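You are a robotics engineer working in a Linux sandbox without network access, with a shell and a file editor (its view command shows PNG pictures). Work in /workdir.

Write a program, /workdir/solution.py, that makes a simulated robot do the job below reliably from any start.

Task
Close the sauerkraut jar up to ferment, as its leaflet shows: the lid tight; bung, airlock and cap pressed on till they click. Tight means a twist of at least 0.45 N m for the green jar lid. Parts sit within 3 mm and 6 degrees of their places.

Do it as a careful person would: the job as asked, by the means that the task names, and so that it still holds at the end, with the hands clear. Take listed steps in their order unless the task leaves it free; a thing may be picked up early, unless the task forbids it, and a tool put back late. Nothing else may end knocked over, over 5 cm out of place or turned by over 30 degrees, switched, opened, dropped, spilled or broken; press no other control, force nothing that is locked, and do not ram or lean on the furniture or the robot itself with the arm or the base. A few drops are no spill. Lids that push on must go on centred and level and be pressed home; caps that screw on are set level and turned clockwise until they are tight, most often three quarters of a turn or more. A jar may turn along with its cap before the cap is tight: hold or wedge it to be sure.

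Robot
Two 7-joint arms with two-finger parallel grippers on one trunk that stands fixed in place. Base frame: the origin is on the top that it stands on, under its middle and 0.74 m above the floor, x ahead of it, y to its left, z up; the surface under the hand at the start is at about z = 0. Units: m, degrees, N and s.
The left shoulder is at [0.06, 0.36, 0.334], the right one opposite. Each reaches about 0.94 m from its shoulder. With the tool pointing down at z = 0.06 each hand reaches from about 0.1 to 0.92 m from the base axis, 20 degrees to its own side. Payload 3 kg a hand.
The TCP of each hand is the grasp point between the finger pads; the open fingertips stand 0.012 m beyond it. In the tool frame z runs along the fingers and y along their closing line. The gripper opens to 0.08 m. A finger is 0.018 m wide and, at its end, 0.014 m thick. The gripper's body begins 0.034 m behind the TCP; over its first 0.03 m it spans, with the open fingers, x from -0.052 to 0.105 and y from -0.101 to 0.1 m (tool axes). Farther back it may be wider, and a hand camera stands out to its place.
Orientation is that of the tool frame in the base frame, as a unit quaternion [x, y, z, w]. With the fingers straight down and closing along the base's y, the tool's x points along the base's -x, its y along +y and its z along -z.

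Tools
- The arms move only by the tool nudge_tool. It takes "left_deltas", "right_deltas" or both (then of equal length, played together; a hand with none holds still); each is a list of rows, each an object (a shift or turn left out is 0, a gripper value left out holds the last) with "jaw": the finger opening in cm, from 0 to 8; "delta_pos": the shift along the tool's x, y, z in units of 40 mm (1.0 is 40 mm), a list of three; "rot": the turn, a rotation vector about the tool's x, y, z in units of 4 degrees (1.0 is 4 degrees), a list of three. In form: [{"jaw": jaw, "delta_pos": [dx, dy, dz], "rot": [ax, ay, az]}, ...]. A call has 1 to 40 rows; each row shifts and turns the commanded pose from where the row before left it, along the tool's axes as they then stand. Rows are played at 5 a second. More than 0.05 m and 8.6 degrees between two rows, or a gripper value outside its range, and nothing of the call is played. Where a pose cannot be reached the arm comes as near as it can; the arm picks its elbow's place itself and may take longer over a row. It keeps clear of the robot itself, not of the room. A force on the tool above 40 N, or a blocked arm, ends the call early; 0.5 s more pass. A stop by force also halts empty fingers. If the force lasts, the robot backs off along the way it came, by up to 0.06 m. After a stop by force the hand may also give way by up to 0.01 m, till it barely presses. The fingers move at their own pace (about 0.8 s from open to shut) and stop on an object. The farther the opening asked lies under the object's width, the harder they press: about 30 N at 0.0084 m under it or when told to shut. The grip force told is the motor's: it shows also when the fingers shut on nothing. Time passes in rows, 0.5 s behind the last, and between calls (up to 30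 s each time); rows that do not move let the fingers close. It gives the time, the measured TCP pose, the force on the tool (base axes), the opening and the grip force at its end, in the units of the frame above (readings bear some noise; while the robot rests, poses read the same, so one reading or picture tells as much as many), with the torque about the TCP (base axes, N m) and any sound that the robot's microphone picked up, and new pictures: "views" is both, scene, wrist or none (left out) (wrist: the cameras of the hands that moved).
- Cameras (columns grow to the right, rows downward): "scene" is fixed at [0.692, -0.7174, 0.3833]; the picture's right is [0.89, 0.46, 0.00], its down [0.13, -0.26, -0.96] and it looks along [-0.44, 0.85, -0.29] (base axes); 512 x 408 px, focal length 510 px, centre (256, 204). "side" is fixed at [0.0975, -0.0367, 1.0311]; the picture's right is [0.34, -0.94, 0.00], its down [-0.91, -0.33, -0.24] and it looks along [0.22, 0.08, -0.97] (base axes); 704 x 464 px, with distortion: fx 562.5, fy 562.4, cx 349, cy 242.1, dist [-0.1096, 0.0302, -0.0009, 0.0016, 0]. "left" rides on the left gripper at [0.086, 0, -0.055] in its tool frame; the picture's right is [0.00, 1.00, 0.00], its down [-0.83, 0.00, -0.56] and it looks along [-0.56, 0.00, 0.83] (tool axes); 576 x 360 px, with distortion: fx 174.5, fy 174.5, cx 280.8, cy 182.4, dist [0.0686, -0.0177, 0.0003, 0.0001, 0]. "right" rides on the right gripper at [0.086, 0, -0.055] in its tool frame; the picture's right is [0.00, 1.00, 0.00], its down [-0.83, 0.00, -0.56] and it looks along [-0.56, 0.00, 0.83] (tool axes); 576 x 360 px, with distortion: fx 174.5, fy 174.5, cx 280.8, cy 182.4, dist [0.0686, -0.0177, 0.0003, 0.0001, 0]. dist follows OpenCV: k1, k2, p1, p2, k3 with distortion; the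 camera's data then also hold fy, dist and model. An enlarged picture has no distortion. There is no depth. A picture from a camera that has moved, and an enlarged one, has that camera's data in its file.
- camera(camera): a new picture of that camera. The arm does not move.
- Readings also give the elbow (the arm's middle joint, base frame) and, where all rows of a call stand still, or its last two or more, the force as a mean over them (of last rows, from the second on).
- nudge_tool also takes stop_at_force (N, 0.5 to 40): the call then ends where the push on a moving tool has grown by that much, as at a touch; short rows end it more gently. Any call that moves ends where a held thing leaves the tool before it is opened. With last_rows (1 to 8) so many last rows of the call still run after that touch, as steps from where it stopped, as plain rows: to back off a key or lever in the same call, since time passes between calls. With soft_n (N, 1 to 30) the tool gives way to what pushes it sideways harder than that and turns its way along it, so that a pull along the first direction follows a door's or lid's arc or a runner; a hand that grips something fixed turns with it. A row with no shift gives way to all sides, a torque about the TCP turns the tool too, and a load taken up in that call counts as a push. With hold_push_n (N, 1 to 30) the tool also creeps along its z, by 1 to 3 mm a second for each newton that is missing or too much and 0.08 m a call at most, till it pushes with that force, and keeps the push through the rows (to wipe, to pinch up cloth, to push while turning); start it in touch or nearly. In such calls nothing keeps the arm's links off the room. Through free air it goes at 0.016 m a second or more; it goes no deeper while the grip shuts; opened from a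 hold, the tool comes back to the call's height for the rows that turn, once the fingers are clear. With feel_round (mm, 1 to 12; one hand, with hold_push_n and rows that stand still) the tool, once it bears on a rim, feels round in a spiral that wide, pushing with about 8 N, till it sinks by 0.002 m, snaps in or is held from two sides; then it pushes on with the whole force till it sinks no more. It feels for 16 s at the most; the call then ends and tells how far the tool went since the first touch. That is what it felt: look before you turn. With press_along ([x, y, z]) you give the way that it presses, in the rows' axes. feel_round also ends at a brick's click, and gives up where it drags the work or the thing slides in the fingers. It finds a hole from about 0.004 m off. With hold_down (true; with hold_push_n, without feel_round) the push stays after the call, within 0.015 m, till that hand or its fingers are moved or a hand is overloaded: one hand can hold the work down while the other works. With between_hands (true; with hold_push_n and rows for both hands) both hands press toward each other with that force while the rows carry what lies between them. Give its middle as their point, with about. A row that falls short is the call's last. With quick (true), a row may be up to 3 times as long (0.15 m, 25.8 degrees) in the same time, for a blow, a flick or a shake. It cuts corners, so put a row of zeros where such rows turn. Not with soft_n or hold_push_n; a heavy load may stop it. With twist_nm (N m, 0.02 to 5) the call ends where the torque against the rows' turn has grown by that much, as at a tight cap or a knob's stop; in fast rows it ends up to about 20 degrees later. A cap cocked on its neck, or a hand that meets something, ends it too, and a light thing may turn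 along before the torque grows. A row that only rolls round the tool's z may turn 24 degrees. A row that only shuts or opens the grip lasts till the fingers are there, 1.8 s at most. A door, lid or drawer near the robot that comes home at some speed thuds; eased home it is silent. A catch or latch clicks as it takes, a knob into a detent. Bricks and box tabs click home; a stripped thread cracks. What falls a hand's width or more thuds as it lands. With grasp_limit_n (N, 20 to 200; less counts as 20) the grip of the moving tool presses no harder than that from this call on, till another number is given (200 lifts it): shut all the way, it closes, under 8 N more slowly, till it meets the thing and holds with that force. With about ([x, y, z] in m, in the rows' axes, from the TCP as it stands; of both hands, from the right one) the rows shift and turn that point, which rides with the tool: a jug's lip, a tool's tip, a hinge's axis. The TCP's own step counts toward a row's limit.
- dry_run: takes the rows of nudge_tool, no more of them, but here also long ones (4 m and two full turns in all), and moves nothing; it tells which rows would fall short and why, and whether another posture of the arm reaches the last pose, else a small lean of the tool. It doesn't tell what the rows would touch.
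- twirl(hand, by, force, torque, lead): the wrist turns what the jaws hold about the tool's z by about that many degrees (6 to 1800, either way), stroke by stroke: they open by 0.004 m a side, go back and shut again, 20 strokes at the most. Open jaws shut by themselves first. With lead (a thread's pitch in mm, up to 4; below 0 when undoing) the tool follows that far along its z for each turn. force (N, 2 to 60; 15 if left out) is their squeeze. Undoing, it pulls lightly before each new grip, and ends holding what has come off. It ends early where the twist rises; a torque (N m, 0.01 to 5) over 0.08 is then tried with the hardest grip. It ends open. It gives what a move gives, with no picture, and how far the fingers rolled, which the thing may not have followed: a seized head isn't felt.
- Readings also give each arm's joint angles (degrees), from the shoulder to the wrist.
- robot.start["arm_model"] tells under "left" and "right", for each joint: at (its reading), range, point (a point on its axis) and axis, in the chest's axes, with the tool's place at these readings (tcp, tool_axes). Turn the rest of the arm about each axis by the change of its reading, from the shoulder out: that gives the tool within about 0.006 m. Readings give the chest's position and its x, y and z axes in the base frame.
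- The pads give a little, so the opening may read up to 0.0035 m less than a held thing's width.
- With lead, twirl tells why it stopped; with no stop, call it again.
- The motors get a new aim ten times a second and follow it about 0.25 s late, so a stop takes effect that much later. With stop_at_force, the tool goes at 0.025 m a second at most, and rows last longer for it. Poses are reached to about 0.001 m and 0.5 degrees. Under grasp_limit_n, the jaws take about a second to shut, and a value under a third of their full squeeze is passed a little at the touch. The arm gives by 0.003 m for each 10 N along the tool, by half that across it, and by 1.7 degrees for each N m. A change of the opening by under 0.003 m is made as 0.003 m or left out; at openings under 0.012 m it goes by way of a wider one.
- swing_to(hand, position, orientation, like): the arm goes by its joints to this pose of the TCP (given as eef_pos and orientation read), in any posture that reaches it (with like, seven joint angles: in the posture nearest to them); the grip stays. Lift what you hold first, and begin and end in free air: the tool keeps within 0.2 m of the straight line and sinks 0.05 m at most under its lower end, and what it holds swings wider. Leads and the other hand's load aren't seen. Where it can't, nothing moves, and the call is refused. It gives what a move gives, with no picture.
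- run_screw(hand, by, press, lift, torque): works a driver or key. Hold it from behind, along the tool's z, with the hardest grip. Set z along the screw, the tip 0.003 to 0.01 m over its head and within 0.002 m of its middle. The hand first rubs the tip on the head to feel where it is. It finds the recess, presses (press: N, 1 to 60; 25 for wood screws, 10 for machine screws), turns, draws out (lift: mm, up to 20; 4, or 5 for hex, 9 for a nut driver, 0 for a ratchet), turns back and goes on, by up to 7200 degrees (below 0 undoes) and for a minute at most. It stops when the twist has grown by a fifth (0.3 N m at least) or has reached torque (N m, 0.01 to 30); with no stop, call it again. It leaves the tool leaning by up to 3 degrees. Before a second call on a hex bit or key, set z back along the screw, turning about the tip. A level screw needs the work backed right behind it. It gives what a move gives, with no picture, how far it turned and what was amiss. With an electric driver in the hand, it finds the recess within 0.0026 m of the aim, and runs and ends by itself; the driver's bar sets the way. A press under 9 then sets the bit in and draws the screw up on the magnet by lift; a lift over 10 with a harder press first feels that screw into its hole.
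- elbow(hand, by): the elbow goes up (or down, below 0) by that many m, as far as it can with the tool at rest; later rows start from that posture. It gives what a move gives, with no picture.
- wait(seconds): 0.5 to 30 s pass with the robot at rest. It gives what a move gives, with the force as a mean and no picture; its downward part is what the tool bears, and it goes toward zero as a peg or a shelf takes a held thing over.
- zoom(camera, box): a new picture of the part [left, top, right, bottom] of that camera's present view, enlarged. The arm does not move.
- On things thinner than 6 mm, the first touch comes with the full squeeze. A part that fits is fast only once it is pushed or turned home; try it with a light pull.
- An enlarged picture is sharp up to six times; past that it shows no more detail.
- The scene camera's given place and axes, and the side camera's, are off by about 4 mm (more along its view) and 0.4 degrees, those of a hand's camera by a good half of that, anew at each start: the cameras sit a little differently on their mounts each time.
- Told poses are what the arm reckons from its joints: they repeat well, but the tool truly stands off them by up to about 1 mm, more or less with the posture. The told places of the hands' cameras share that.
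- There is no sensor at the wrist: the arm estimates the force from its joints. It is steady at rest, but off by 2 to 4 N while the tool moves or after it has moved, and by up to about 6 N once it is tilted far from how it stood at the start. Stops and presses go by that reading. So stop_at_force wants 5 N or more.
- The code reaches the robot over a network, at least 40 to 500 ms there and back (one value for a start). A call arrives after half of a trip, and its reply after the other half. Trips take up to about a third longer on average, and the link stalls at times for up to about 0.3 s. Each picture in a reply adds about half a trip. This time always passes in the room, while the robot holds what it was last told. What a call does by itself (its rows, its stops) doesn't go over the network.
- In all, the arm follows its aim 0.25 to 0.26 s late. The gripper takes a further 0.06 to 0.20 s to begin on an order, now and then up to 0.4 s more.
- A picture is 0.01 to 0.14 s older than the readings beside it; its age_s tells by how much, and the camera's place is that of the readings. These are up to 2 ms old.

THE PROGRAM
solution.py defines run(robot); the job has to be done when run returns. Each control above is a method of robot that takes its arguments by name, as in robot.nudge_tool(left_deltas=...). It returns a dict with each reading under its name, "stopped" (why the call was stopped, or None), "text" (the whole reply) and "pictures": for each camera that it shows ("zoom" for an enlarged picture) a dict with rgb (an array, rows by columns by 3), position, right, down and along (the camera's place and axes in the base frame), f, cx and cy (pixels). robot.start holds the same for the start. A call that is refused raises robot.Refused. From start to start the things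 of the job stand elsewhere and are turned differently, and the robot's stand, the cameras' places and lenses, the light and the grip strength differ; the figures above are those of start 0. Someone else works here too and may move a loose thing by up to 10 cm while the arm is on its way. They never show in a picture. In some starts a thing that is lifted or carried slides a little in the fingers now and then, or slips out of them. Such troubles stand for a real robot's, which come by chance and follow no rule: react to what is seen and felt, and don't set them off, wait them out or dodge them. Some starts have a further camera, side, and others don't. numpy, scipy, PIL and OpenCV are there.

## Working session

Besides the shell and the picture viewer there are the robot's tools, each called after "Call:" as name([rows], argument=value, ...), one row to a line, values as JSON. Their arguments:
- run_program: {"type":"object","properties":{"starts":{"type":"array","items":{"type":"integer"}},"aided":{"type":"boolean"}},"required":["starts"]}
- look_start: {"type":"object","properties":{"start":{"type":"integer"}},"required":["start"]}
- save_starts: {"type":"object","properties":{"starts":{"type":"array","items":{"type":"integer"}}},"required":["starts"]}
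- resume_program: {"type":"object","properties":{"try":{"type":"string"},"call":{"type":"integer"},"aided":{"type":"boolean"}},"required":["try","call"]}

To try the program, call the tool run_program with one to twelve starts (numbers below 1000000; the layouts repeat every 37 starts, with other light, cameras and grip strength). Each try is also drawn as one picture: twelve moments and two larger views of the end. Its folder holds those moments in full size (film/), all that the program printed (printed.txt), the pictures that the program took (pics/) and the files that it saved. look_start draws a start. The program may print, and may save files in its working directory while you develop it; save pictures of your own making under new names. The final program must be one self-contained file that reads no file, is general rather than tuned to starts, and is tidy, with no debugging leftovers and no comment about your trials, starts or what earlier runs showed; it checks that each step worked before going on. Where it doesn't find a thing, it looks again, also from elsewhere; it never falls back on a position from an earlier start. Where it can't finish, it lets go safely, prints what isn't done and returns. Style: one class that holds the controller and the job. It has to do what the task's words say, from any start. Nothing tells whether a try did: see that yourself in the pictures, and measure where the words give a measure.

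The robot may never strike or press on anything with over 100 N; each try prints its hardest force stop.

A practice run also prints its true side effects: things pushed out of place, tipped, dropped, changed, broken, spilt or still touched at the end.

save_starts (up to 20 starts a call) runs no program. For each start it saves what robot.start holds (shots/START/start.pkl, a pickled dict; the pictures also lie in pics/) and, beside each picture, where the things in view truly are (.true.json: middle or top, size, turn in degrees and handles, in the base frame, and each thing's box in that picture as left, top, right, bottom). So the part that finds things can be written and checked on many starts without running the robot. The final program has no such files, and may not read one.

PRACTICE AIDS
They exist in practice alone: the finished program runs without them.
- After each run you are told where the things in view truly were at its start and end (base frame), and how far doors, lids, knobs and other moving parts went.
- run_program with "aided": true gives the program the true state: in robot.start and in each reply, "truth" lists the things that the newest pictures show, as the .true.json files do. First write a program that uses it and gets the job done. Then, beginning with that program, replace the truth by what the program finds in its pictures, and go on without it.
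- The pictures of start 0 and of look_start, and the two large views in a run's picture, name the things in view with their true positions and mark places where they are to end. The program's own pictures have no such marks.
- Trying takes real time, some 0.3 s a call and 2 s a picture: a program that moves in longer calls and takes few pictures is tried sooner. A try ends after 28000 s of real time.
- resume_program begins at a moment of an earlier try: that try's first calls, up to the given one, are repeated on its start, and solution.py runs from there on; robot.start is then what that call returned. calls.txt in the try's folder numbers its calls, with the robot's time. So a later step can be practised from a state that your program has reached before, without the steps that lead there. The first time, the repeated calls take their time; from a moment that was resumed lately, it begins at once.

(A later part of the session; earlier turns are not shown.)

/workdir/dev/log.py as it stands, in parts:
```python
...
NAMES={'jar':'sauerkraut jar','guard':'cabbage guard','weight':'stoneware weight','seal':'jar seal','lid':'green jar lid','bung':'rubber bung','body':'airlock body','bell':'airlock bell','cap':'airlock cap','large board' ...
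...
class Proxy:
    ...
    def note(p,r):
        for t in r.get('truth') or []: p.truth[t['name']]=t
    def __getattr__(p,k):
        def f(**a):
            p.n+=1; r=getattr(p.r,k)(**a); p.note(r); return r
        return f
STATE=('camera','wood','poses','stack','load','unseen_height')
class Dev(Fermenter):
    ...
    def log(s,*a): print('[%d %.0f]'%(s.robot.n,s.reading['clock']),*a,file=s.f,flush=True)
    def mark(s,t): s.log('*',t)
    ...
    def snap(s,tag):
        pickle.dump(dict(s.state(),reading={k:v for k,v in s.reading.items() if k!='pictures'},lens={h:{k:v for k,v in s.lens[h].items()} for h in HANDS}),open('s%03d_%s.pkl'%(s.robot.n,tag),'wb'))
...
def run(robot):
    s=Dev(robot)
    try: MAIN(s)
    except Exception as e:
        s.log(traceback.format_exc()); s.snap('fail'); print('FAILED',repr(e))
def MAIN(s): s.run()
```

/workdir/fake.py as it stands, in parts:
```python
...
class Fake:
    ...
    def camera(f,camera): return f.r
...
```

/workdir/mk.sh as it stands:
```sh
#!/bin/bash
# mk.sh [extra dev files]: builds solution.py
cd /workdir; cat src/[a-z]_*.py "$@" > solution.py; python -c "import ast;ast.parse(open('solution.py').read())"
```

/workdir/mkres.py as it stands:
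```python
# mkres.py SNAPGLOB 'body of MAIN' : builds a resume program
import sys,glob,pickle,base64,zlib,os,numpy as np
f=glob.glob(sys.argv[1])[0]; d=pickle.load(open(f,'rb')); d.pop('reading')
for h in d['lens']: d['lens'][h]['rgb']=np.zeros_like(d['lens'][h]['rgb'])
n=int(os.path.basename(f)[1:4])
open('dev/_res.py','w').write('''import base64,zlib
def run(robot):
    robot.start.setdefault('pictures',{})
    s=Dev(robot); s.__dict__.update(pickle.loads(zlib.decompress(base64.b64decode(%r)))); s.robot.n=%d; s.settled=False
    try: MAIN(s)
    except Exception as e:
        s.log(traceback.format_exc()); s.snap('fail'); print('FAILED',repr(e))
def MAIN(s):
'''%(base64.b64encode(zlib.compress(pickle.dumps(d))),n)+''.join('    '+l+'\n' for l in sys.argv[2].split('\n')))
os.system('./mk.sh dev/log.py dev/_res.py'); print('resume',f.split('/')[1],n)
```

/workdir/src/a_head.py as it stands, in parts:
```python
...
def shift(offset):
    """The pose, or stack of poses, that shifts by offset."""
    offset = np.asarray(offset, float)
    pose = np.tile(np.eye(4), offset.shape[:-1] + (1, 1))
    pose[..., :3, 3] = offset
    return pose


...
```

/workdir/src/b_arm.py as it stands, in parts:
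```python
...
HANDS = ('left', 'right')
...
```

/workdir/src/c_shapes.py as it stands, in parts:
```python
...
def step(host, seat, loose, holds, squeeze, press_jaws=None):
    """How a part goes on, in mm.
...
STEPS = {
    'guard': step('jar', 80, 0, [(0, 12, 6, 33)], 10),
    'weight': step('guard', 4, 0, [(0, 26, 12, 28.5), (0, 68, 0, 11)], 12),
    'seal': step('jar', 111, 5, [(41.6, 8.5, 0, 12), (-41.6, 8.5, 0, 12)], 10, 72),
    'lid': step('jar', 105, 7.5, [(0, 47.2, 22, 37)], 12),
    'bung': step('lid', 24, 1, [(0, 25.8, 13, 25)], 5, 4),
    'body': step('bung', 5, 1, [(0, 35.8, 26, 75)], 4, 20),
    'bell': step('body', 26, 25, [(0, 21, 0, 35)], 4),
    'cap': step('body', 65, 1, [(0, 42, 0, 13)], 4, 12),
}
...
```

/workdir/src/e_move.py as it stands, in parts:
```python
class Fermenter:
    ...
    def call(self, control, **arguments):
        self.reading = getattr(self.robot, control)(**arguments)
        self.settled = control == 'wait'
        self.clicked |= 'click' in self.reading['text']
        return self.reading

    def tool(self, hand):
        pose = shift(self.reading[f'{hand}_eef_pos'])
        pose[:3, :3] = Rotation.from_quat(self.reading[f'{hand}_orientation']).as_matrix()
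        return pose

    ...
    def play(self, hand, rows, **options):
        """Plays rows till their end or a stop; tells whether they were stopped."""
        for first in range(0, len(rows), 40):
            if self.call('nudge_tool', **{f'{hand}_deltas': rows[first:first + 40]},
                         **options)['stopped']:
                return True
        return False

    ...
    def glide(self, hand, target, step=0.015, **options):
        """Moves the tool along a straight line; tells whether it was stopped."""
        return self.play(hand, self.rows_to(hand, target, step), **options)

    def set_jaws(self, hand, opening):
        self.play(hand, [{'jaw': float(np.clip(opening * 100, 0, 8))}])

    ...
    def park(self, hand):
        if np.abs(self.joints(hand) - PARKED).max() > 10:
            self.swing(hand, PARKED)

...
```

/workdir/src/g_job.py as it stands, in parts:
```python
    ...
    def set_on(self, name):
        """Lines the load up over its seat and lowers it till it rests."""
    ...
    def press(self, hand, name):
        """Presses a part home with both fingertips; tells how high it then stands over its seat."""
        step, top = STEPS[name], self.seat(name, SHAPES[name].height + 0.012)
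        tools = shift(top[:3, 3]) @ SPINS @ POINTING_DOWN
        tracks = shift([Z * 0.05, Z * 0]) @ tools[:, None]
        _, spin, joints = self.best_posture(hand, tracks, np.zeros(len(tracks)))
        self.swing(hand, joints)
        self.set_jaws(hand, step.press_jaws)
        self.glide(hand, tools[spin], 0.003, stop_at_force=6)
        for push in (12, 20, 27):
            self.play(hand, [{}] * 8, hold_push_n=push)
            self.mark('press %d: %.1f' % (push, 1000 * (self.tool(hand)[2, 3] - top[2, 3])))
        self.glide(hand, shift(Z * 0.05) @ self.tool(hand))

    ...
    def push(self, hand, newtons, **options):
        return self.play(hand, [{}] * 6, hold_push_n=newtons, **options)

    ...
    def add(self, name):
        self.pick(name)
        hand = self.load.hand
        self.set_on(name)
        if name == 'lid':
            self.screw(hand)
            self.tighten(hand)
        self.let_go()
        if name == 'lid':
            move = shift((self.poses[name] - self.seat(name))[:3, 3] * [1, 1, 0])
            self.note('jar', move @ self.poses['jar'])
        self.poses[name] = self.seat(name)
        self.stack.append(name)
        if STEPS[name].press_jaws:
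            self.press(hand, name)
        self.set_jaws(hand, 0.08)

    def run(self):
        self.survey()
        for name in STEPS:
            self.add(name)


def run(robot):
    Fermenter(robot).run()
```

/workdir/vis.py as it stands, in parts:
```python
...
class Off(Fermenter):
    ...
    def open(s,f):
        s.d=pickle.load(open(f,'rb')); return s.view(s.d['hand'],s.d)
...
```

```bash
cd /workdir; ./lg
```

```text
/workdir/runs/025_start15
[315 656] === add bell
[319 661] v0 inspect bell OK sc 1.21 sup 0.99 fill 0.54 at [305.5 -97.9  17.7] tilt 0.2 err [-0.5  0.1 -0.3] 0 0.5s
[319 661] take bell right tcp [ 0. -0. 37.] tilt 0 open 0.033 [ 41.4  -1.9   5.7 163.5   1.2  18.5 -38. ]
[322 667] v1 take bell OK sc 0.81 sup 0.97 fill 0.15 at [305.8 -97.5  17.5] tilt 0.2 err [-0.2  0.5 -0.5] 0 0.1s
[326 676] * closed at 0.0201 18.4
[327 677] held 0.0201 18.7
[331 682] v2 check_load bell OK sc 0.24 sup 0.99 fill -0.16 at [348.2  16.4 255.5] tilt 0.4 err [0.2 0.4 0.5] 0 0.1s
[331 682]   in hand moved [ 0.   0.1 -0.3] [-0.   0.1  0. ]
[332 682] v3 check_host body OK sc 0.93 sup 0.66 fill 0.63 at [347.7  16.7 172.3] tilt 0.2 err [-0.3 -0.3  0.3] 0 0.1s
[335 691] * set on 24.9
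[338 696] === add cap
[342 702] v4 inspect cap OK sc 1.42 sup 0.97 fill 0.70 at [ 290.7 -218.3   15.8] tilt 0.1 err [-0.3 -0.3 -0.2] 0 0.7s
[342 702] take cap right tcp [ 0.  0. 16.] tilt 30 open 0.054000000000000006 [  26.7    0.6    2.7  158.9    5.6   50.5 -176. ]
[345 708] v5 take cap OK sc 1.18 sup 0.98 fill 0.46 at [ 291.1 -218.1   15.6] tilt 0.1 err [ 0.1 -0.1 -0.4] 0 0.1s
[349 716] * closed at 0.0415 18.3
[350 718] held 0.0415 17.9
[354 724] v6 check_load cap OK sc 1.10 sup 0.99 fill 0.75 at [347.9  16.7 245.8] tilt 0.2 err [ 0.9 -0.3 -0.2] 0 0.1s
[354 724]   in hand moved [ 0.3  0.2 -0.3] [ 0.2  0.3 -0.1]
[355 724] v7 check_host body OK sc 0.72 sup 0.69 fill 0.39 at [348.3  16.5 172. ] tilt 0.3 err [ 0.3 -0.5  0. ] 0 0.1s
[358 732]     right {'stop_at_force': 6} stopped in row 11  F F [ 1.8 -1.6  0.3] T [0.21, 0.09, 0.02] at [348.5  16.9 217.6]
[358 732] * set on 2.2
[363 742]     right {'stop_at_force': 6} stopped in row 17  F F [-0.6 -0.9 -0.9] T [0.04, -0.18, 0.03] at [348.5  16.9 226.7]
[364 745]     right {'hold_push_n': 12}  F [-2.6 -0.8 11.4] T [-0.16, -0.12, 0.04] at [349.3  17.8 226.5]
[364 745] * press 12: 2.0
[365 747]     right {'hold_push_n': 20}  ['heard: snap'] F [-4.1 -2.9 20.9] T [-0.31, 0.12, 0.06] at [349.2  17.8 225.3]
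[365 747] * press 20: 0.8
[366 750]     right {'hold_push_n': 27}  F [-5.1 -4.2 25.7] T [-0.38, 0.16, 0.06] at [349.3  18.  225.3]
[366 750] * press 27: 0.8
```

View /workdir/runs/025_start15/film.png

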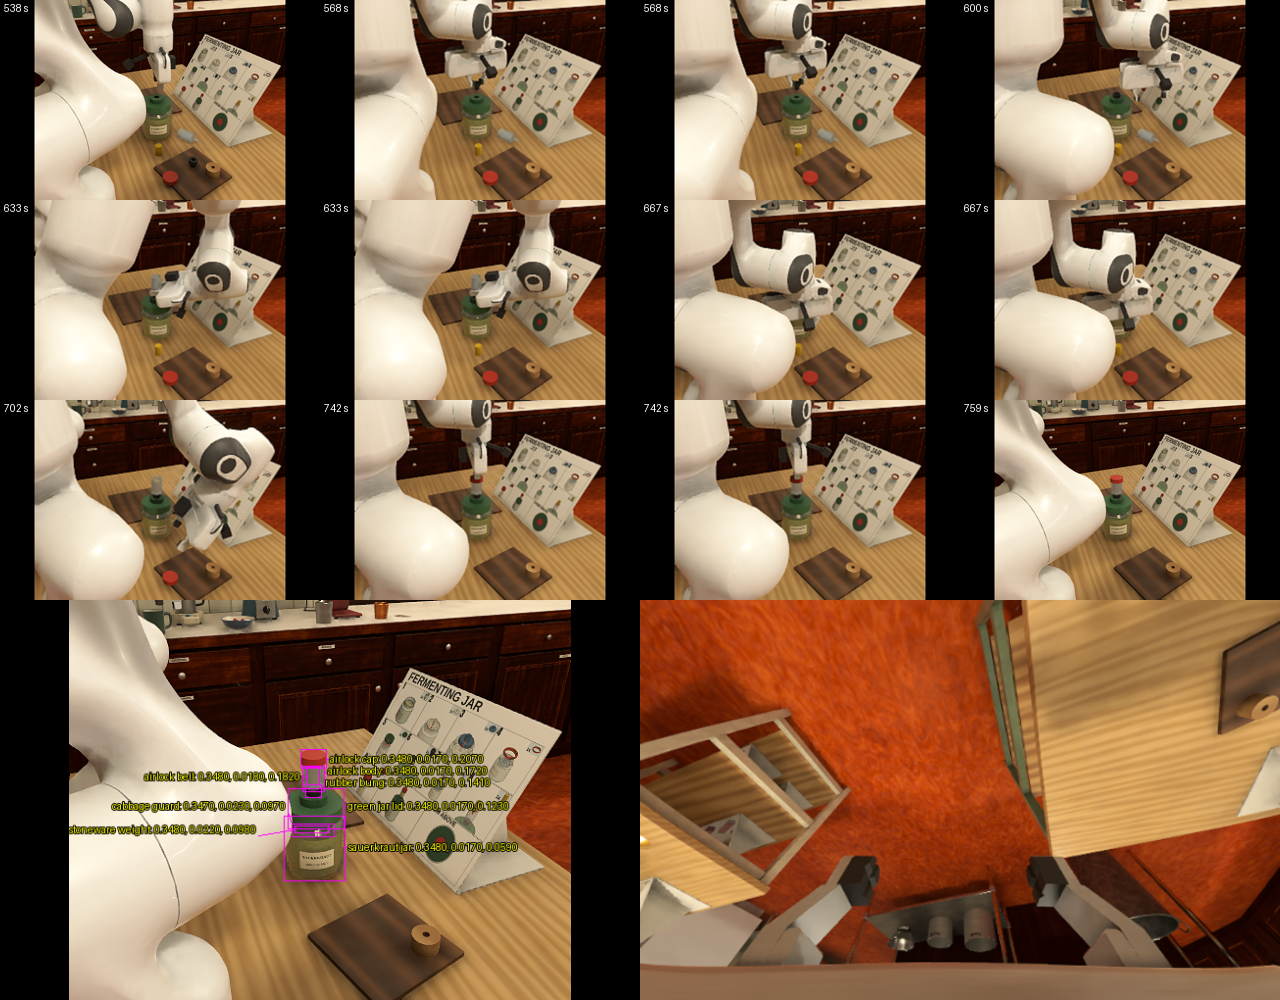

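```bash
cd /workdir; python - <<'E'
p='src/c_shapes.py'; s=open(p).read()
s=s.replace("step('lid', 24, 1,","step('lid', 24, 10,").replace("step('bung', 5, 1,","step('bung', 5, 8.5,").replace("step('body', 26, 25,","step('body', 30, 21,").replace("step('body', 65, 1,","step('body', 66, 1.5,")
open(p,'w').write(s)
p='src/e_move.py'; s=open(p).read()
s=s.replace("self.clicked |= 'click' in self.reading['text']","self.clicked |= any(sound in self.reading['text'] for sound in ('snap', 'click'))")
open(p,'w').write(s)
p='src/g_job.py'; s=open(p).read()
a=s.index("        for push in (12, 20, 27)"); b=s.index("        self.glide(hand, shift(Z * 0.05) @ self.tool(hand))")
s=s[:a]+'''        for push in (10, 16, 22, 27, 0, 0):
            if push:
                self.push(hand, push)
            else:
                self.play(hand, [{'delta_pos': [0, 0, 0.01]}] * 3)
            self.mark('press %d: %.1f' % (push, 1000 * (self.tool(hand)[2, 3] - top[2, 3])))
            if self.clicked or self.reading['stopped'] or name == 'seal' and push == 27:
                break
'''+s[b:]
s=s.replace('''        hand = self.load.hand
        self.set_on(name)
''','''        hand, self.clicked = self.load.hand, False
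        self.set_on(name)
''')
s=s.replace('''        for name in STEPS:
            self.add(name)
''','''        for name in STEPS:
            for attempt in range(3):
                try:
                    self.add(name)
                    break
                except self.Trouble as trouble:
                    self.mark('TROUBLE %s' % trouble)
                    if self.load or name in self.stack or name not in self.poses or attempt == 2:
                        raise
                    for hand in HANDS:
                        if self.tool(hand)[2, 3] < 0.08:
                            self.glide(hand, shift(Z * 0.07) @ self.tool(hand))
                        self.set_jaws(hand, 0.08)
        for hand in HANDS:
            self.park(hand)
''')
open(p,'w').write(s)
p='dev/log.py'; s=open(p).read()
s=s.replace("""        for t in r.get('truth') or []: p.truth[t['name']]=t""","""        for t in r.get('truth') or []:
            o=p.truth.get(t['name']); p.truth[t['name']]=t
            if o and np.linalg.norm(np.subtract(o['centre'],t['centre']))>0.004 and hasattr(p,'s'):
                k=[k for k in NAMES if NAMES[k]==t['name']][0]
                if not (p.s.load and p.s.load.name==k) and not (k in STEPS and o['centre'][2]>0.1): p.s.log('!! MOVED',k,o['centre'],o['tilt'],'->',t['centre'],t['tilt'])""")
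s=s.replace("s.nv=0;","s.nv=0; s.robot.s=s;")
s=s.replace("""        s.log(traceback.format_exc()); s.snap('fail'); print('FAILED',repr(e))
""","""        s.log(traceback.format_exc()[-500:]); s.snap('fail'); print('FAILED',repr(e))
    final(s)
def final(s):
    if not s.robot.truth: return
    s.robot.camera(camera='scene'); T=s.robot.truth; j=np.array(T[NAMES['jar']]['centre'])
    s.log('FINAL',' '.join('%s %s t%d'%(k,np.int32(np.round((T[NAMES[k]]['centre']-j*[1,1,0])*1000)),T[NAMES[k]]['tilt']) for k in STEPS if NAMES[k] in T))
""")
open(p,'w').write(s)
s=open('mkres.py').read()
s=s.replace("""s.log(traceback.format_exc()); s.snap('fail'); print('FAILED',repr(e))
""","""s.log(traceback.format_exc()[-500:]); s.snap('fail'); print('FAILED',repr(e))
    final(s)
""")
open('mkres.py','w').write(s)
E
./mk.sh dev/log.py; ls start0/pics; python -c "
import json;d=json.load(open('start0/pics/000_scene.json'));print(list(d))"
```

```text
000_left.json
000_left.png
000_right.json
000_right.png
000_scene.json
000_scene.png
000_side.json
000_side.png
['position', 'right', 'down', 'along', 'f', 'cx', 'cy', 'age_s']
```

Call:
run_program(starts=[0,1,3,4,5,6], aided=true)

```text
start 0: the program ran to its end; ended at 92 s after 70 calls; force stops 0; side effects: kraut weight is still touched; picture: runs/026_start0/film.png
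truly, at the start (base frame, m): sauerkraut jar middle [0.292, 0.011, 0.059], turned -55.0 degrees; cabbage guard middle [0.318, 0.4, 0.023], turned 99.0 degrees; stoneware weight middle [0.263, 0.258, 0.024], turned 61.0 degrees; jar seal middle [0.472, 0.357, 0.012], turned -106.0 degrees; airlock bell middle [0.319, -0.08, 0.01], turned 173.0 degrees; green jar lid middle [0.401, 0.204, 0.028], turned -136.0 degrees; rubber bung middle [0.376, -0.142, 0.022], turned 60.0 degrees; airlock body middle [0.384, -0.282, 0.024], turned -30.0 degrees; airlock cap middle [0.292, -0.272, 0.014], turned -176.0 degrees; fermenting jar leaflet middle [0.617, -0.019, 0.133], turned -97.0 degrees; airlock board middle [0.355, -0.19, 0.017], turned -90.0 degrees
truly, at the end (base frame, m): sauerkraut jar middle [0.292, 0.011, 0.059], turned -55.0 degrees; cabbage guard middle [0.293, 0.01, 0.098], turned 20.0 degrees; stoneware weight middle [0.292, 0.011, 0.15], turned 38.0 degrees; jar seal middle [0.472, 0.357, 0.012], turned -106.0 degrees; airlock bell middle [0.319, -0.08, 0.01], turned 173.0 degrees; green jar lid middle [0.401, 0.204, 0.028], turned -136.0 degrees; rubber bung middle [0.376, -0.142, 0.022], turned 60.0 degrees; airlock body middle [0.384, -0.282, 0.024], turned -30.0 degrees; airlock cap middle [0.292, -0.272, 0.014], turned -176.0 degrees; airlock board middle [0.355, -0.19, 0.017], turned -90.0 degrees; jar parts board middle [0.346, 0.247, 0.005], turned -95.0 degrees; fermenting jar leaflet middle [0.617, -0.019, 0.133], turned -97.0 degrees
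FAILED Trouble('the weight does not sit right in the fingers')

start 1: the program ran to its end; ended at 61 s after 53 calls; force stops 0; side effects: kraut guard is still touched; picture: runs/026_start1/film.png
truly, at the start (base frame, m): sauerkraut jar middle [0.284, 0.055, 0.059], turned 57.0 degrees; cabbage guard middle [0.196, 0.396, 0.027], turned 123.0 degrees; stoneware weight middle [0.227, 0.227, 0.024], turned -106.0 degrees; jar seal middle [0.318, 0.462, 0.011], turned -14.0 degrees; airlock bell middle [0.264, -0.099, 0.027], turned -46.0 degrees; green jar lid middle [0.369, 0.242, 0.028], turned -88.0 degrees; rubber bung middle [0.394, -0.231, 0.013], turned 81.0 degrees; airlock body middle [0.361, -0.117, 0.027], turned -62.0 degrees; airlock cap middle [0.221, -0.205, 0.013], turned 57.0 degrees; fermenting jar leaflet middle [0.566, 0.097, 0.133], turned -93.0 degrees; airlock board middle [0.305, -0.14, 0.017], turned -90.0 degrees
truly, at the end (base frame, m): sauerkraut jar middle [0.284, 0.055, 0.059], turned 57.0 degrees; cabbage guard middle [0.285, 0.055, 0.41], turned 89.0 degrees; stoneware weight middle [0.227, 0.227, 0.024], turned -106.0 degrees; jar seal middle [0.318, 0.462, 0.011], turned -14.0 degrees; airlock bell middle [0.264, -0.099, 0.027], turned -46.0 degrees; green jar lid middle [0.369, 0.242, 0.028], turned -88.0 degrees; rubber bung middle [0.394, -0.231, 0.013], turned 81.0 degrees; airlock body middle [0.361, -0.117, 0.027], turned -62.0 degrees; airlock cap middle [0.221, -0.205, 0.013], turned 57.0 degrees; fermenting jar leaflet middle [0.566, 0.097, 0.133], turned -93.0 degrees
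FAILED Trouble('the jar is not where it was')

start 3: the program ran to its end; ended at 370 s after 245 calls; force stops 0; side effects: kraut lock is still touched; picture: runs/026_start3/film.png
truly, at the start (base frame, m): sauerkraut jar middle [0.411, -0.015, 0.059], turned 161.0 degrees; cabbage guard middle [0.384, 0.36, 0.025], turned 83.0 degrees; stoneware weight middle [0.234, 0.184, 0.022], turned 102.0 degrees; jar seal middle [0.515, 0.379, 0.011], turned -23.0 degrees; airlock bell middle [0.316, -0.283, 0.018], turned -165.0 degrees; green jar lid middle [0.438, 0.176, 0.028], turned -4.0 degrees; rubber bung middle [0.292, -0.215, 0.022], turned 138.0 degrees; airlock body middle [0.292, -0.086, 0.021], turned 132.0 degrees; airlock cap middle [0.401, -0.129, 0.016], turned 103.0 degrees; fermenting jar leaflet middle [0.622, -0.087, 0.133], turned -95.0 degrees; jar parts board middle [0.368, 0.225, 0.005], turned -90.0 degrees; airlock board middle [0.355, -0.19, 0.017], turned -90.0 degrees
truly, at the end (base frame, m): sauerkraut jar middle [0.41, -0.011, 0.059], turned 159.0 degrees; cabbage guard middle [0.409, -0.013, 0.097], turned -15.0 degrees; stoneware weight middle [0.408, -0.013, 0.098], turned -176.0 degrees; jar seal middle [0.41, -0.012, 0.117], turned -57.0 degrees; airlock bell middle [0.316, -0.283, 0.018], turned -165.0 degrees; green jar lid middle [0.41, -0.011, 0.124], turned 152.0 degrees; rubber bung middle [0.41, -0.011, 0.142], turned 107.0 degrees; airlock body middle [0.4, -0.011, 0.566], turned 44.0 degrees; airlock cap middle [0.401, -0.129, 0.016], turned 103.0 degrees
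FAILED Trouble('the jar is not where it was')

start 4: the program ran to its end; ended at 199 s after 139 calls; force stops 1, the hardest at 48 N; side effects: kraut lid is still touched; picture: runs/026_start4/film.png
truly, at the start (base frame, m): sauerkraut jar middle [0.345, -0.045, 0.059], turned 122.0 degrees; cabbage guard middle [0.227, 0.281, 0.027], turned 14.0 degrees; stoneware weight middle [0.258, 0.135, 0.024], turned -94.0 degrees; jar seal middle [0.406, 0.283, 0.015], turned -28.0 degrees; airlock bell middle [0.409, -0.222, 0.01], turned -89.0 degrees; green jar lid middle [0.383, 0.129, 0.028], turned -94.0 degrees; rubber bung middle [0.264, -0.33, 0.013], turned -9.0 degrees; airlock body middle [0.292, -0.183, 0.027], turned 136.0 degrees; airlock cap middle [0.216, -0.158, 0.011], turned -81.0 degrees; fermenting jar leaflet middle [0.584, -0.068, 0.133], turned -91.0 degrees; airlock board middle [0.305, -0.24, 0.017], turned -90.0 degrees; jar parts board middle [0.327, 0.193, 0.005], turned -94.0 degrees
truly, at the end (base frame, m): sauerkraut jar middle [0.346, -0.049, 0.059], turned 113.0 degrees; cabbage guard middle [0.34, -0.052, 0.097], turned 63.0 degrees; stoneware weight middle [0.34, -0.053, 0.098], turned -61.0 degrees; jar seal middle [0.347, -0.049, 0.117], turned -65.0 degrees; airlock bell middle [0.409, -0.222, 0.01], turned -89.0 degrees; green jar lid middle [0.346, -0.049, 0.127], turned -35.0 degrees; rubber bung middle [0.264, -0.33, 0.013], turned -9.0 degrees; airlock body middle [0.292, -0.183, 0.027], turned 136.0 degrees; airlock cap middle [0.216, -0.158, 0.011], turned -81.0 degrees; fermenting jar leaflet middle [0.584, -0.068, 0.133], turned -91.0 degrees; airlock board middle [0.305, -0.24, 0.017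], turned -90.0 degrees; jar parts board middle [0.327, 0.193, 0.005], turned -94.0 degrees
FAILED Trouble('the lid does not go down its thread')

start 5: the program ran to its end; ended at 449 s after 211 calls; force stops 0; side effects: none; picture: runs/026_start5/film.png
truly, at the start (base frame, m): sauerkraut jar middle [0.341, 0.025, 0.059], turned -91.0 degrees; cabbage guard middle [0.258, 0.362, 0.027], turned 163.0 degrees; stoneware weight middle [0.242, 0.204, 0.024], turned 170.0 degrees; jar seal middle [0.418, 0.346, 0.015], turned -23.0 degrees; airlock bell middle [0.422, -0.288, 0.01], turned -3.0 degrees; green jar lid middle [0.405, 0.168, 0.028], turned -96.0 degrees; rubber bung middle [0.442, -0.097, 0.013], turned 112.0 degrees; airlock body middle [0.277, -0.09, 0.018], turned 101.0 degrees; airlock cap middle [0.269, -0.237, 0.014], turned 132.0 degrees; airlock board middle [0.355, -0.19, 0.017], turned -90.0 degrees; fermenting jar leaflet middle [0.623, -0.027, 0.133], turned -89.0 degrees; jar parts board middle [0.352, 0.234, 0.005], turned -96.0 degrees
truly, at the end (base frame, m): sauerkraut jar middle [0.306, 0.04, 0.059], turned -109.0 degrees; cabbage guard middle [0.308, 0.039, 0.097], turned 134.0 degrees; stoneware weight middle [0.308, 0.039, 0.098], turned -178.0 degrees; jar seal middle [0.306, 0.039, 0.117], turned -105.0 degrees; airlock bell middle [0.422, -0.288, 0.01], turned -3.0 degrees; green jar lid middle [0.306, 0.04, 0.124], turned 48.0 degrees; rubber bung middle [0.442, -0.097, 0.013], turned 112.0 degrees; airlock body middle [0.277, -0.09, 0.018], turned 101.0 degrees; airlock cap middle [0.269, -0.237, 0.014], turned 132.0 degrees; jar parts board middle [0.352, 0.234, 0.005], turned -96.0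 degrees; airlock board middle [0.355, -0.19, 0.017], turned -90.0 degrees; fermenting jar leaflet middle [0.629, -0.032, 0.133], turned -87.0 degrees
FAILED Trouble('the lid does not get tight')

start 6: the program ran to its end; ended at 80 s after 57 calls; force stops 0; side effects: none; picture: runs/026_start6/film.png
truly, at the start (base frame, m): sauerkraut jar middle [0.322, -0.008, 0.059], turned 58.0 degrees; cabbage guard middle [0.257, 0.306, 0.027], turned 109.0 degrees; stoneware weight middle [0.234, 0.183, 0.021], turned -58.0 degrees; jar seal middle [0.39, 0.361, 0.013], turned 11.0 degrees; airlock bell middle [0.378, -0.117, 0.027], turned 147.0 degrees; green jar lid middle [0.43, 0.165, 0.028], turned -90.0 degrees; rubber bung middle [0.44, -0.138, 0.022], turned 28.0 degrees; airlock body middle [0.392, -0.23, 0.027], turned -12.0 degrees; airlock cap middle [0.307, -0.234, 0.015], turned 28.0 degrees; fermenting jar leaflet middle [0.623, 0.014, 0.133], turned -87.0 degrees; airlock board middle [0.384, -0.193, 0.017], turned -80.0 degrees; jar parts board middle [0.37, 0.225, 0.005], turned -90.0 degrees
truly, at the end (base frame, m): sauerkraut jar middle [0.322, -0.008, 0.059], turned 58.0 degrees; cabbage guard middle [0.257, 0.306, 0.027], turned 109.0 degrees; stoneware weight middle [0.234, 0.183, 0.021], turned -58.0 degrees; jar seal middle [0.39, 0.361, 0.013], turned 11.0 degrees; airlock bell middle [0.378, -0.117, 0.027], turned 147.0 degrees; green jar lid middle [0.43, 0.165, 0.028], turned -90.0 degrees; rubber bung middle [0.44, -0.138, 0.022], turned 28.0 degrees; airlock body middle [0.392, -0.23, 0.027], turned -12.0 degrees; airlock cap middle [0.307, -0.234, 0.015], turned 28.0 degrees; fermenting jar leaflet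 middle [0.623, 0.014, 0.133], turned -87.0 degrees
FAILED Trouble('not found: seal')
```

```bash
cd /workdir; for d in runs/026*; do echo $d; grep -E 'TROUBLE|MOVED|FINAL|heard|NO sc|Error|left the|set on|screw|tighten|\] take' $d/log.txt | grep -v search | sed 's/nudge_tool//' | cut -c1-200; done
```

```text
runs/026_start0
[36 39] take guard left tcp [ 0.   0.  26.9] tilt 30 open 0.024 [   3.3   -2.8  -27.3  163.6   35.6   51.4 -164. ]
[51 66] * set on 0.1
[57 73] take weight left tcp [ 0.   0.  25.2] tilt 30 open 0.038 [  26.4   -9.6   -9.3  169.6   19.6   47.7 -164. ]
[69 92] v29 check_load weight NO sc 0.09 sup 0.55 fill -0.11 at [291.   11.  161.5] tilt 0.3 err [-1.  -0.  11.5] 1 0.1s
[69 92] * TROUBLE the weight does not sit right in the fingers
[70 92] FINAL guard [ 1 -1 98] t0 weight [  0   0 150] t1 seal [180 346  12] t9 lid [109 193  28] t0 bung [  84 -153   22] t0 body [  92 -293   24] t101 bell [ 27 -91  10] t89 cap [   0 -283   14] t21
runs/026_start1
[34 35] take guard left tcp [-0.9  2.9 34.6] tilt -60 open 0.024 [ 11.9   3.6 -22.1 162.1  -2.   74.2  -2. ]
[48 56] v24 check_host jar NO sc -0.31 sup 0.00 fill -0.99 at [287.7  31.1  57.9] tilt 0.0 err [  3.7 -23.9  -1.1] 0 0.1s
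[52 60] * TROUBLE the jar is not where it was
[53 60] FINAL guard [  1   0 410] t50 weight [-57 172  24] t0 seal [ 34 407  11] t7 lid [ 85 187  28] t0 bung [ 110 -286   13] t0 body [  77 -172   27] t90 bell [ -20 -154   27] t0 cap [ -63 -260   13
runs/026_start3
[36 34] take guard left tcp [-0.  -0.  26.9] tilt 0 open 0.024 [-14.1  -5.7  15.7 167.5  37.7  21.4 -32. ]
[51 61] * set on 0.1
[58 71] take weight left tcp [ 0.   0.  25.2] tilt 30 open 0.038 [  39.6   -8.5   13.4  168.7  -15.7   43.3 -170. ]
[74 99] * set on 1.7
[80 106] take seal left tcp [-41.1  -6.7  12. ] tilt 0 open 0.0205 [ 12.2   9.3 -13.3 150.2  17.7  26.  -98. ]
[95 126] * set on 7.1
[109 147] take lid left tcp [ 0.   0.  34.4] tilt 0 open 0.0592 [ 34.8   4.6  -8.5 152.6   2.3  22.9 -44. ]
[125 170] * set on 7.4
[126 174] * screw 377 5.4
[133 192] * screw 82 0.9
[140 203] * screw 0 -0.2
[152 225] !! MOVED jar [0.409, -0.016, 0.059] 0 -> [0.408, -0.012, 0.059] 0
[152 225] !! MOVED guard [0.408, -0.018, 0.097] 0 -> [0.407, -0.013, 0.097] 0
[152 225] !! MOVED weight [0.407, -0.018, 0.098] 0 -> [0.406, -0.013, 0.098] 0
[153 232] * tighten 11 [0.14, -0.28, 0.1] [0.03, 0.17, 0.28] [ 0.8  1.7 -0.9]
[167 257] take bung right tcp [ 0. -0. 26.] tilt 30 open 0.0378 [  40.8   -1.   -11.   158.5    5.3   52.6 -176. ]
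[175 270] !! MOVED bung [0.292, -0.215, 0.022] 0 -> [0.29, -0.209, 0.022] 0
[175 271] * TROUBLE the fingers did not close on the bung
[181 278] take bung right tcp [ 0. -0. 26.] tilt 30 open 0.0378 [  34.6   -1.2    2.6  158.7   -9.6   52.1 -188. ]
[189 292] * TROUBLE the fingers did not close on the bung
[195 298] take bung right tcp [ 0.  0. 25.] tilt 15 open 0.0378 [  35.8   -8.7   -3.1  168.4    2.    35.6 -176. ]
[203 312]     right {} stopped in row 1 (right hand): the held thing left the tool; the comma [] F [-1.9  0.6 -3.3] T [-0.1, -0.21, -0.02] at [ 288.8 -208.1   37.5]
[211 320] * set on 14.1
[219 335]     right {'hold_push_n': 22}  ['heard: snap'] F [-12.6   2.5  19.6] T [-0.24, 0.03, -0.03] at [406.4  -8.5 166.6]
[225 343] take body right tcp [ 0. -0. 67.] tilt -90 open 0.047799999999999995 [ 88.3  -0.4 -36.2 160.3 -36.7  34.2  10. ]
[239 364] v52 check_host bung NO sc 0.39 sup 0.00 fill 0.77 at [415.8 -24.1 141.8] tilt 0.1 err [  5.8 -13.1  -0.2] 0 0.1s
[244 370] * TROUBLE the jar is not where it was
[245 370] FINAL guard [-1 -2 97] t0 weight [-2 -2 98] t0 seal [  0  -1 117] t0 lid [  0   0 124] t0 bung [  0   0 142] t0 body [-10   0 566] t80 bell [ -94 -272   18] t0 cap [  -9 -118   16] t0
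runs/026_start4
[37 35] take guard left tcp [ 2.5 -1.7 28.9] tilt -45 open 0.024 [ 28.8  -2.6  -0.3 163.6  -3.8  63.6  -2. ]
[55 68] * set on 0.7
[63 80] take weight left tcp [ 0.   0.  25.2] tilt 15 open 0.038 [  32.1   -5.3   17.1  164.1    4.3   36.2 -182. ]
[79 108] * set on 0.7
[85 114] take seal left tcp [-15.4 -38.7  14. ] tilt 0 open 0.0205 [  14.     5.3    0.8  157.3   -0.4   17.2 -110. ]
[100 136] * set on 6.2
[114 157] take lid left tcp [-0.   0.  34.4] tilt 0 open 0.0592 [ 10.7   1.8  24.3 156.9  -2.4  21.2 -86. ]
[130 180] * set on 6.8
[131 184] * screw 404 5.0
[138 194] !! MOVED guard [0.347, -0.048, 0.097] 0 -> [0.34, -0.052, 0.097] 0
[138 194] !! MOVED weight [0.347, -0.049, 0.098] 0 -> [0.34, -0.053, 0.098] 0
[138 199] * screw 229 3.4
[138 199] * TROUBLE the lid does not go down its thread
    self.screw(hand)
  File "solution.py", line 1159, in screw
[139 199] FINAL guard [-6 -3 97] t0 weight [-6 -4 98] t0 seal [  1   0 117] t0 lid [  0   0 127] t0 bung [ -82 -281   13] t0 body [ -54 -134   27] t90 bell [  63 -173   10] t89 cap [-130 -109   11] t1
runs/026_start5
[37 56] take guard left tcp [-0.  -0.  26.9] tilt 30 open 0.024 [  59.1  -51.9  -88.1  168.8  -50.1   68.7 -128. ]
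[53 92] * set on 0.4
[59 101] take weight left tcp [ 0.  -0.  25.2] tilt 30 open 0.038 [  34.2   -5.2    7.2  164.2   -0.6   51.6 -182. ]
[75 136] * set on 0.6
[81 145] take seal left tcp [22.5 35.  12. ] tilt 0 open 0.0205 [  8.4   4.3 -11.  159.4   2.   16.3 -38. ]
[98 179] * set on 7.6
[112 206] take lid left tcp [ 0.   0.  34.4] tilt 0 open 0.0592 [  4.3   1.5  24.5 157.3  -1.3  21.4 -50. ]
[128 237] * set on 7.0
[129 241] * screw 380 4.9
[136 263] * screw 76 1.3
[143 277] * screw 0 1.8
[156 316] * tighten 36 [-0.23, 0.15, 0.17] [0.11, 0.08, -0.22] [10.7 -5.5  0.6]
[167 337] !! MOVED jar [0.334, 0.029, 0.059] 0 -> [0.328, 0.035, 0.059] 0
[167 337] !! MOVED guard [0.333, 0.027, 0.097] 0 -> [0.328, 0.033, 0.097] 0
[167 337] !! MOVED weight [0.333, 0.028, 0.098] 0 -> [0.328, 0.033, 0.098] 0
[167 350] * tighten 34 [0.17, 0.08, 0.46] [0.1, 0.17, -0.24] [ 7.4 -0.4 -0.3]
[174 361] !! MOVED jar [0.328, 0.035, 0.059] 0 -> [0.327, 0.029, 0.059] 0
[174 361] !! MOVED guard [0.328, 0.033, 0.097] 0 -> [0.326, 0.026, 0.097] 0
[174 361] !! MOVED weight [0.327, 0.034, 0.098] 0 -> [0.326, 0.027, 0.098] 0
[177 369] !! MOVED jar [0.327, 0.029, 0.059] 0 -> [0.321, 0.033, 0.059] 0
[177 369] !! MOVED guard [0.326, 0.026, 0.097] 0 -> [0.32, 0.029, 0.097] 0
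[177 369] !! MOVED weight [0.326, 0.027, 0.098] 0 -> [0.319, 0.03, 0.098] 0
[178 371] !! MOVED jar [0.321, 0.033, 0.059] 0 -> [0.311, 0.032, 0.059] 0
[178 371] !! MOVED guard [0.32, 0.029, 0.097] 0 -> [0.312, 0.029, 0.097] 0
[178 371] !! MOVED weight [0.319, 0.03, 0.098] 0 -> [0.312, 0.03, 0.098] 0
[178 373]     left {'hold_push_n': 14, 'twist_nm': 0.9} stopped in row 4 (left hand): the held thing left the tool; the comman [] F [4.  1.2 0.8] T [0.22, -0.06, -0.03] at [343.2  28.9 139.6]
[178 373] * tighten 2 [0.22, -0.06, -0.03] [-0.1, 0.16, 0.14] [ 1.6 -2.3 -0.8]
[188 390] !! MOVED jar [0.311, 0.031, 0.059] 0 -> [0.307, 0.038, 0.059] 0
[188 390] !! MOVED guard [0.313, 0.031, 0.097] 0 -> [0.309, 0.037, 0.097] 0
[188 390] !! MOVED weight [0.312, 0.031, 0.098] 0 -> [0.309, 0.037, 0.098] 0
[189 402] * tighten 35 [0.11, 0.04, 0.36] [0.87, 0.58, 0.0] [ 11.2 -12.7  -1.5]
[200 428] * tighten 35 [0.09, -0.1, 0.34] [0.86, 0.66, -0.18] [ 14.4 -11.6   1.5]
[209 442] !! MOVED leaflet [0.623, -0.027, 0.133] 0 -> [0.629, -0.032, 0.133] 0
[210 448] * TROUBLE the lid does not get tight
    self.tighten(hand)
  File "solution.py", line 1206, in tighten
[211 448] FINAL guard [ 2 -1 97] t0 weight [ 2 -1 98] t0 seal [  0  -1 117] t0 lid [  0   0 124] t0 bung [ 136 -137   13] t0 body [ -29 -130   18] t90 bell [ 116 -328   10] t89 cap [ -37 -277   14] t2
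runs/026_start6
[57 78] FINAL guard [-65 314  27] t0 weight [-88 191  21] t13 seal [ 68 369  13] t10 lid [108 173  28] t0 bung [ 118 -130   22] t0 body [  70 -222   27] t90 bell [  56 -109   27] t0 cap [ -15 -226   1
```

```bash
cd /workdir; ./lg 026_start4 | sed -n '/set on 6.8/,$p' | head -14; ./lg 026_start5 | sed -n '/add lid/,$p' | grep -v 'MOVED [gw]' | head -42;  ./lg 026_start3 | sed -n '/set on 7.4/,/add bung/p' | grep -v 'MOVED [gw]'
```

```text
[130 180] * set on 6.8
[131 184]     left {'hold_push_n': 8, 'twist_nm': 0.6}  F [-1.6  5.9  5.4] T [0.13, -0.1, 0.15] at [346.8 -46.3 145.4]
[131 184] * screw 404 5.0
[132 185]     left {'hold_push_n': 1}  F [1.6 4.6 2. ] T [0.13, -0.18, 0.11] at [346.7 -46.3 145.3]
[138 194] !! MOVED guard [0.347, -0.048, 0.097] 0 -> [0.34, -0.052, 0.097] 0
[138 194] !! MOVED weight [0.347, -0.049, 0.098] 0 -> [0.34, -0.053, 0.098] 0
[138 199]     left {'hold_push_n': 8, 'twist_nm': 0.6} stopped in row 24  hand): the force on the tool passed its limit  ['stops so far: 1, the hardest at 48 N'] F [ 1.4 -2.4 -1. ] T [-0.23, -0.36, -0.08] at [348.  -46.8 143.8]
[138 199] * screw 229 3.4
[138 199] * TROUBLE the lid does not go down its thread
[138 199] lution.py", line 1230, in run
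    self.add(name)
    ~~~~~~~~^^^^^^
  File "solution.py", line 1299, in add
    s.snap('add_'+name); s.log('=== add',name); Fermenter.add(s,name)
[109 202] === add lid
[112 206] v36 inspect lid OK sc 1.66 sup 0.90 fill 0.72 at [404.9 167.4  27.8] tilt 0.1 err [-0.1 -0.6 -0.2] 0 0.9s
[112 206] take lid left tcp [ 0.   0.  34.4] tilt 0 open 0.0592 [  4.3   1.5  24.5 157.3  -1.3  21.4 -50. ]
[115 211] v37 take lid OK sc 1.66 sup 0.92 fill 0.71 at [404.9 167.8  27.7] tilt 0.0 err [-0.1 -0.2 -0.3] 0 0.1s
[119 221] * closed at 0.0462 32.6
[120 223] held 0.0462 31.8
[124 228] v38 check_load lid OK sc 1.07 sup 0.89 fill 0.50 at [340.2  25.  167.2] tilt 0.6 err [-0.8 -0.   0.2] 0 0.1s
[124 228]   in hand moved [ 0.  -0.2  3.4] [ 0.  -0.5  0. ]
[125 228] v39 check_host jar OK sc -0.31 sup 0.77 fill -0.79 at [340.9  25.   59.6] tilt 0.1 err [-0.1 -0.   0.6] 0 0.1s
[128 237]     left {'stop_at_force': 6} stopped in row 11  F F [2.4 0.3 2. ] T [0.14, 0.27, 0.21] at [341.8  25.  150.3]
[128 237] * set on 7.0
[129 241]     left {'hold_push_n': 8, 'twist_nm': 0.6}  F [ 1.5 -0.6  6.4] T [-0.3, 0.07, 0.04] at [342.1  24.5 148.2]
[129 241] * screw 380 4.9
[130 244]     left {'hold_push_n': 1}  F [ 0.7  1.1 -0.3] T [-0.34, 0.16, -0.04] at [342.   24.7 148.2]
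[136 263]     left {'hold_push_n': 8, 'twist_nm': 0.6}  F [-1.4  1.   7.6] T [0.29, -0.09, 0.27] at [341.9  24.9 144.6]
[136 263] * screw 76 1.3
[137 265]     left {'hold_push_n': 1}  F [ 0.4 -1.4  1.9] T [0.25, -0.09, 0.17] at [341.9  24.9 144.6]
[143 277]     left {'hold_push_n': 8, 'twist_nm': 0.6}  F [-1.7  2.8  7.8] T [-0.05, 0.03, 0.11] at [342.   25.1 145.1]
[143 277] * screw 0 1.8
[143 277] * wedge -233.2 [386.8   5.3  75.6] [ 0.7 -0.4 -0.7 -0.3 -0.9  0.3 -0.7 -0.  -0.7] [ -13.5   44.7   48.1  119.5    5.4   55.5 -128. ]
[144 280]     left {'hold_push_n': 1}  F [ 2.3 -0.4  1.4] T [0.0, -0.04, 0.05] at [341.9  25.1 145.2]
[153 298]     left {'hold_push_n': 14}  F [-1.9  3.1 13.4] T [0.18, 0.29, 0.03] at [341.4  25.1 146.8]
[154 303]     right {'stop_at_force': 6} stopped in row 17  F F [ 0.4 -1.1 -0.8] T [0.31, 0.02, -0.08] at [388.7   4.2  76. ]
[155 305]     right {'hold_push_n': 20, }  F [17.  -6.  -4.8] T [0.19, 0.05, 0.1] at [385.3   5.   76. ]
[156 316]     left {'hold_push_n': 14, 'twist_nm': 0.9}  F [-4.6 -0.1 13.6] T [-0.23, 0.15, 0.17] at [341.1  23.3 142.8]
[156 316] * tighten 36 [-0.23, 0.15, 0.17] [0.11, 0.08, -0.22] [10.7 -5.5  0.6]
[158 321]     left {'hold_push_n': 1}  F [-1.5 -4.3  1.7] T [-0.21, 0.08, 0.13] at [341.2  23.6 142.8]
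[164 332]     left {'hold_push_n': 14}  F [-3.   7.3 13.8] T [0.07, 0.05, 0.08] at [341.3  26.2 142.5]
[165 335]     right {'stop_at_force': 6} stopped in row 13  F F [ 3.2 -2.  -0.3] T [0.21, 0.26, -0.12] at [383.4   6.6  76. ]
[166 337]     right {'hold_push_n': 20, }  F [15.9 -9.1 -4.5] T [-0.01, 0.16, 0.22] at [380.3   8.1  76.5]
[167 337] !! MOVED jar [0.334, 0.029, 0.059] 0 -> [0.328, 0.035, 0.059] 0
[167 350]     left {'hold_push_n': 14, 'twist_nm': 0.9}  F [-4.8 -1.2 12.4] T [0.17, 0.08, 0.46] at [341.3  24.3 142.4]
[167 350] * tighten 34 [0.17, 0.08, 0.46] [0.1, 0.17, -0.24] [ 7.4 -0.4 -0.3]
[169 355]     left {'hold_push_n': 1}  F [-1.5 -6.1  1.2] T [0.26, -0.03, -0.03] at [341.   24.9 142.2]
[174 361] !! MOVED jar [0.328, 0.035, 0.059] 0 -> [0.327, 0.029, 0.059] 0
[175 365]     left {'hold_push_n': 14}  F [ 0.2  5.7 11.9] T [0.12, 0.05, 0.01] at [342.4  27.8 140.9]
[176 369]     right {'stop_at_force': 6} stopped in row 13  F F [-0.1 -1.9 -0.6] T [-0.08, -0.13, -0.21] at [375.9   9.8  76.3]
[177 369] !! MOVED jar [0.327, 0.029, 0.059] 0 -> [0.321, 0.033, 0.059] 0
[177 371]     right {'hold_push_n': 23, }  F [ 14.1 -13.1   1.7] T [-0.09, -0.03, 0.28] at [366.8  12.4  77. ]
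[178 371] !! MOVED jar [0.321, 0.033, 0.059] 0 -> [0.311, 0.032, 0.059] 0
[178 373]     left {'hold_push_n': 14, 'twist_nm': 0.9} stopped in row 4  hand): the held thing left the tool; the comman F [4.  1.2 0.8] T [0.22, -0.06, -0.03] at [343.2  28.9 139.6]
[178 373] * tighten 2 [0.22, -0.06, -0.03] [-0.1, 0.16, 0.14] [ 1.6 -2.3 -0.8]
[125 170] * set on 7.4
[126 174]     left {'hold_push_n': 8, 'twist_nm': 0.6}  F [-3.1  2.8  6.4] T [-0.03, -0.07, 0.04] at [409.3 -16.1 145.2]
[126 174] * screw 377 5.4
[127 176]     left {'hold_push_n': 1}  F [-1.8  1.1  1.9] T [-0.06, -0.11, 0.06] at [409.3 -16.1 145.2]
[133 192]     left {'hold_push_n': 8, 'twist_nm': 0.6}  F [-1.4  4.9  6.9] T [-0.13, 0.16, 0.09] at [409.  -15.8 140.7]
[133 192] * screw 82 0.9
[134 194]     left {'hold_push_n': 1}  F [-0.1  3.   1.8] T [-0.17, 0.11, 0.09] at [409.  -15.8 140.7]
[140 203]     left {'hold_push_n': 8, 'twist_nm': 0.6}  F [0.3 0.3 7.6] T [0.15, 0.09, -0.09] at [409.4 -16.6 139.5]
[140 203] * screw 0 -0.2
[140 203] * wedge -184.0 [431.3 -60.4  74.8] [ 0.2 -0.9 -0.3 -0.5 -0.4  0.7 -0.8 -0.  -0.6] [   0.1   26.4   19.8  134.    64.7   52.5 -152. ]
[141 206]     left {'hold_push_n': 1}  F [ 2.7 -2.1 -0.1] T [0.04, 0.05, -0.1] at [409.4 -16.5 139.5]
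[150 221]     left {'hold_push_n': 14}  F [-5.1  4.5 14.7] T [0.17, 0.1, -0.17] at [409.1 -16.2 139.3]
[151 225]     right {'stop_at_force': 6} stopped in row 18  F F [ 1.2  2.9 -1.4] T [-0.01, 0.08, 0.2] at [430.9 -62.3  74.5]
[152 225] !! MOVED jar [0.409, -0.016, 0.059] 0 -> [0.408, -0.012, 0.059] 0
[152 227]     right {'hold_push_n': 20, }  F [  5.8 -17.1  -3.3] T [-0.11, 0.04, 0.45] at [429.8 -57.3  74.9]
[153 232]     left {'hold_push_n': 14, 'twist_nm': 0.9} stopped in row 15  hand): the torque grew by the amount asked; th F [-1.5  0.3 -1.5] T [0.14, -0.28, 0.1] at [408.9 -10.7 139.3]
[153 232] * tighten 11 [0.14, -0.28, 0.1] [0.03, 0.17, 0.28] [ 0.8  1.7 -0.9]
[155 236]     left {'hold_push_n': 1}  F [-2.4  0.4  1. ] T [0.14, -0.3, 0.07] at [409.  -10.7 139.3]
[161 246] === add bung
```

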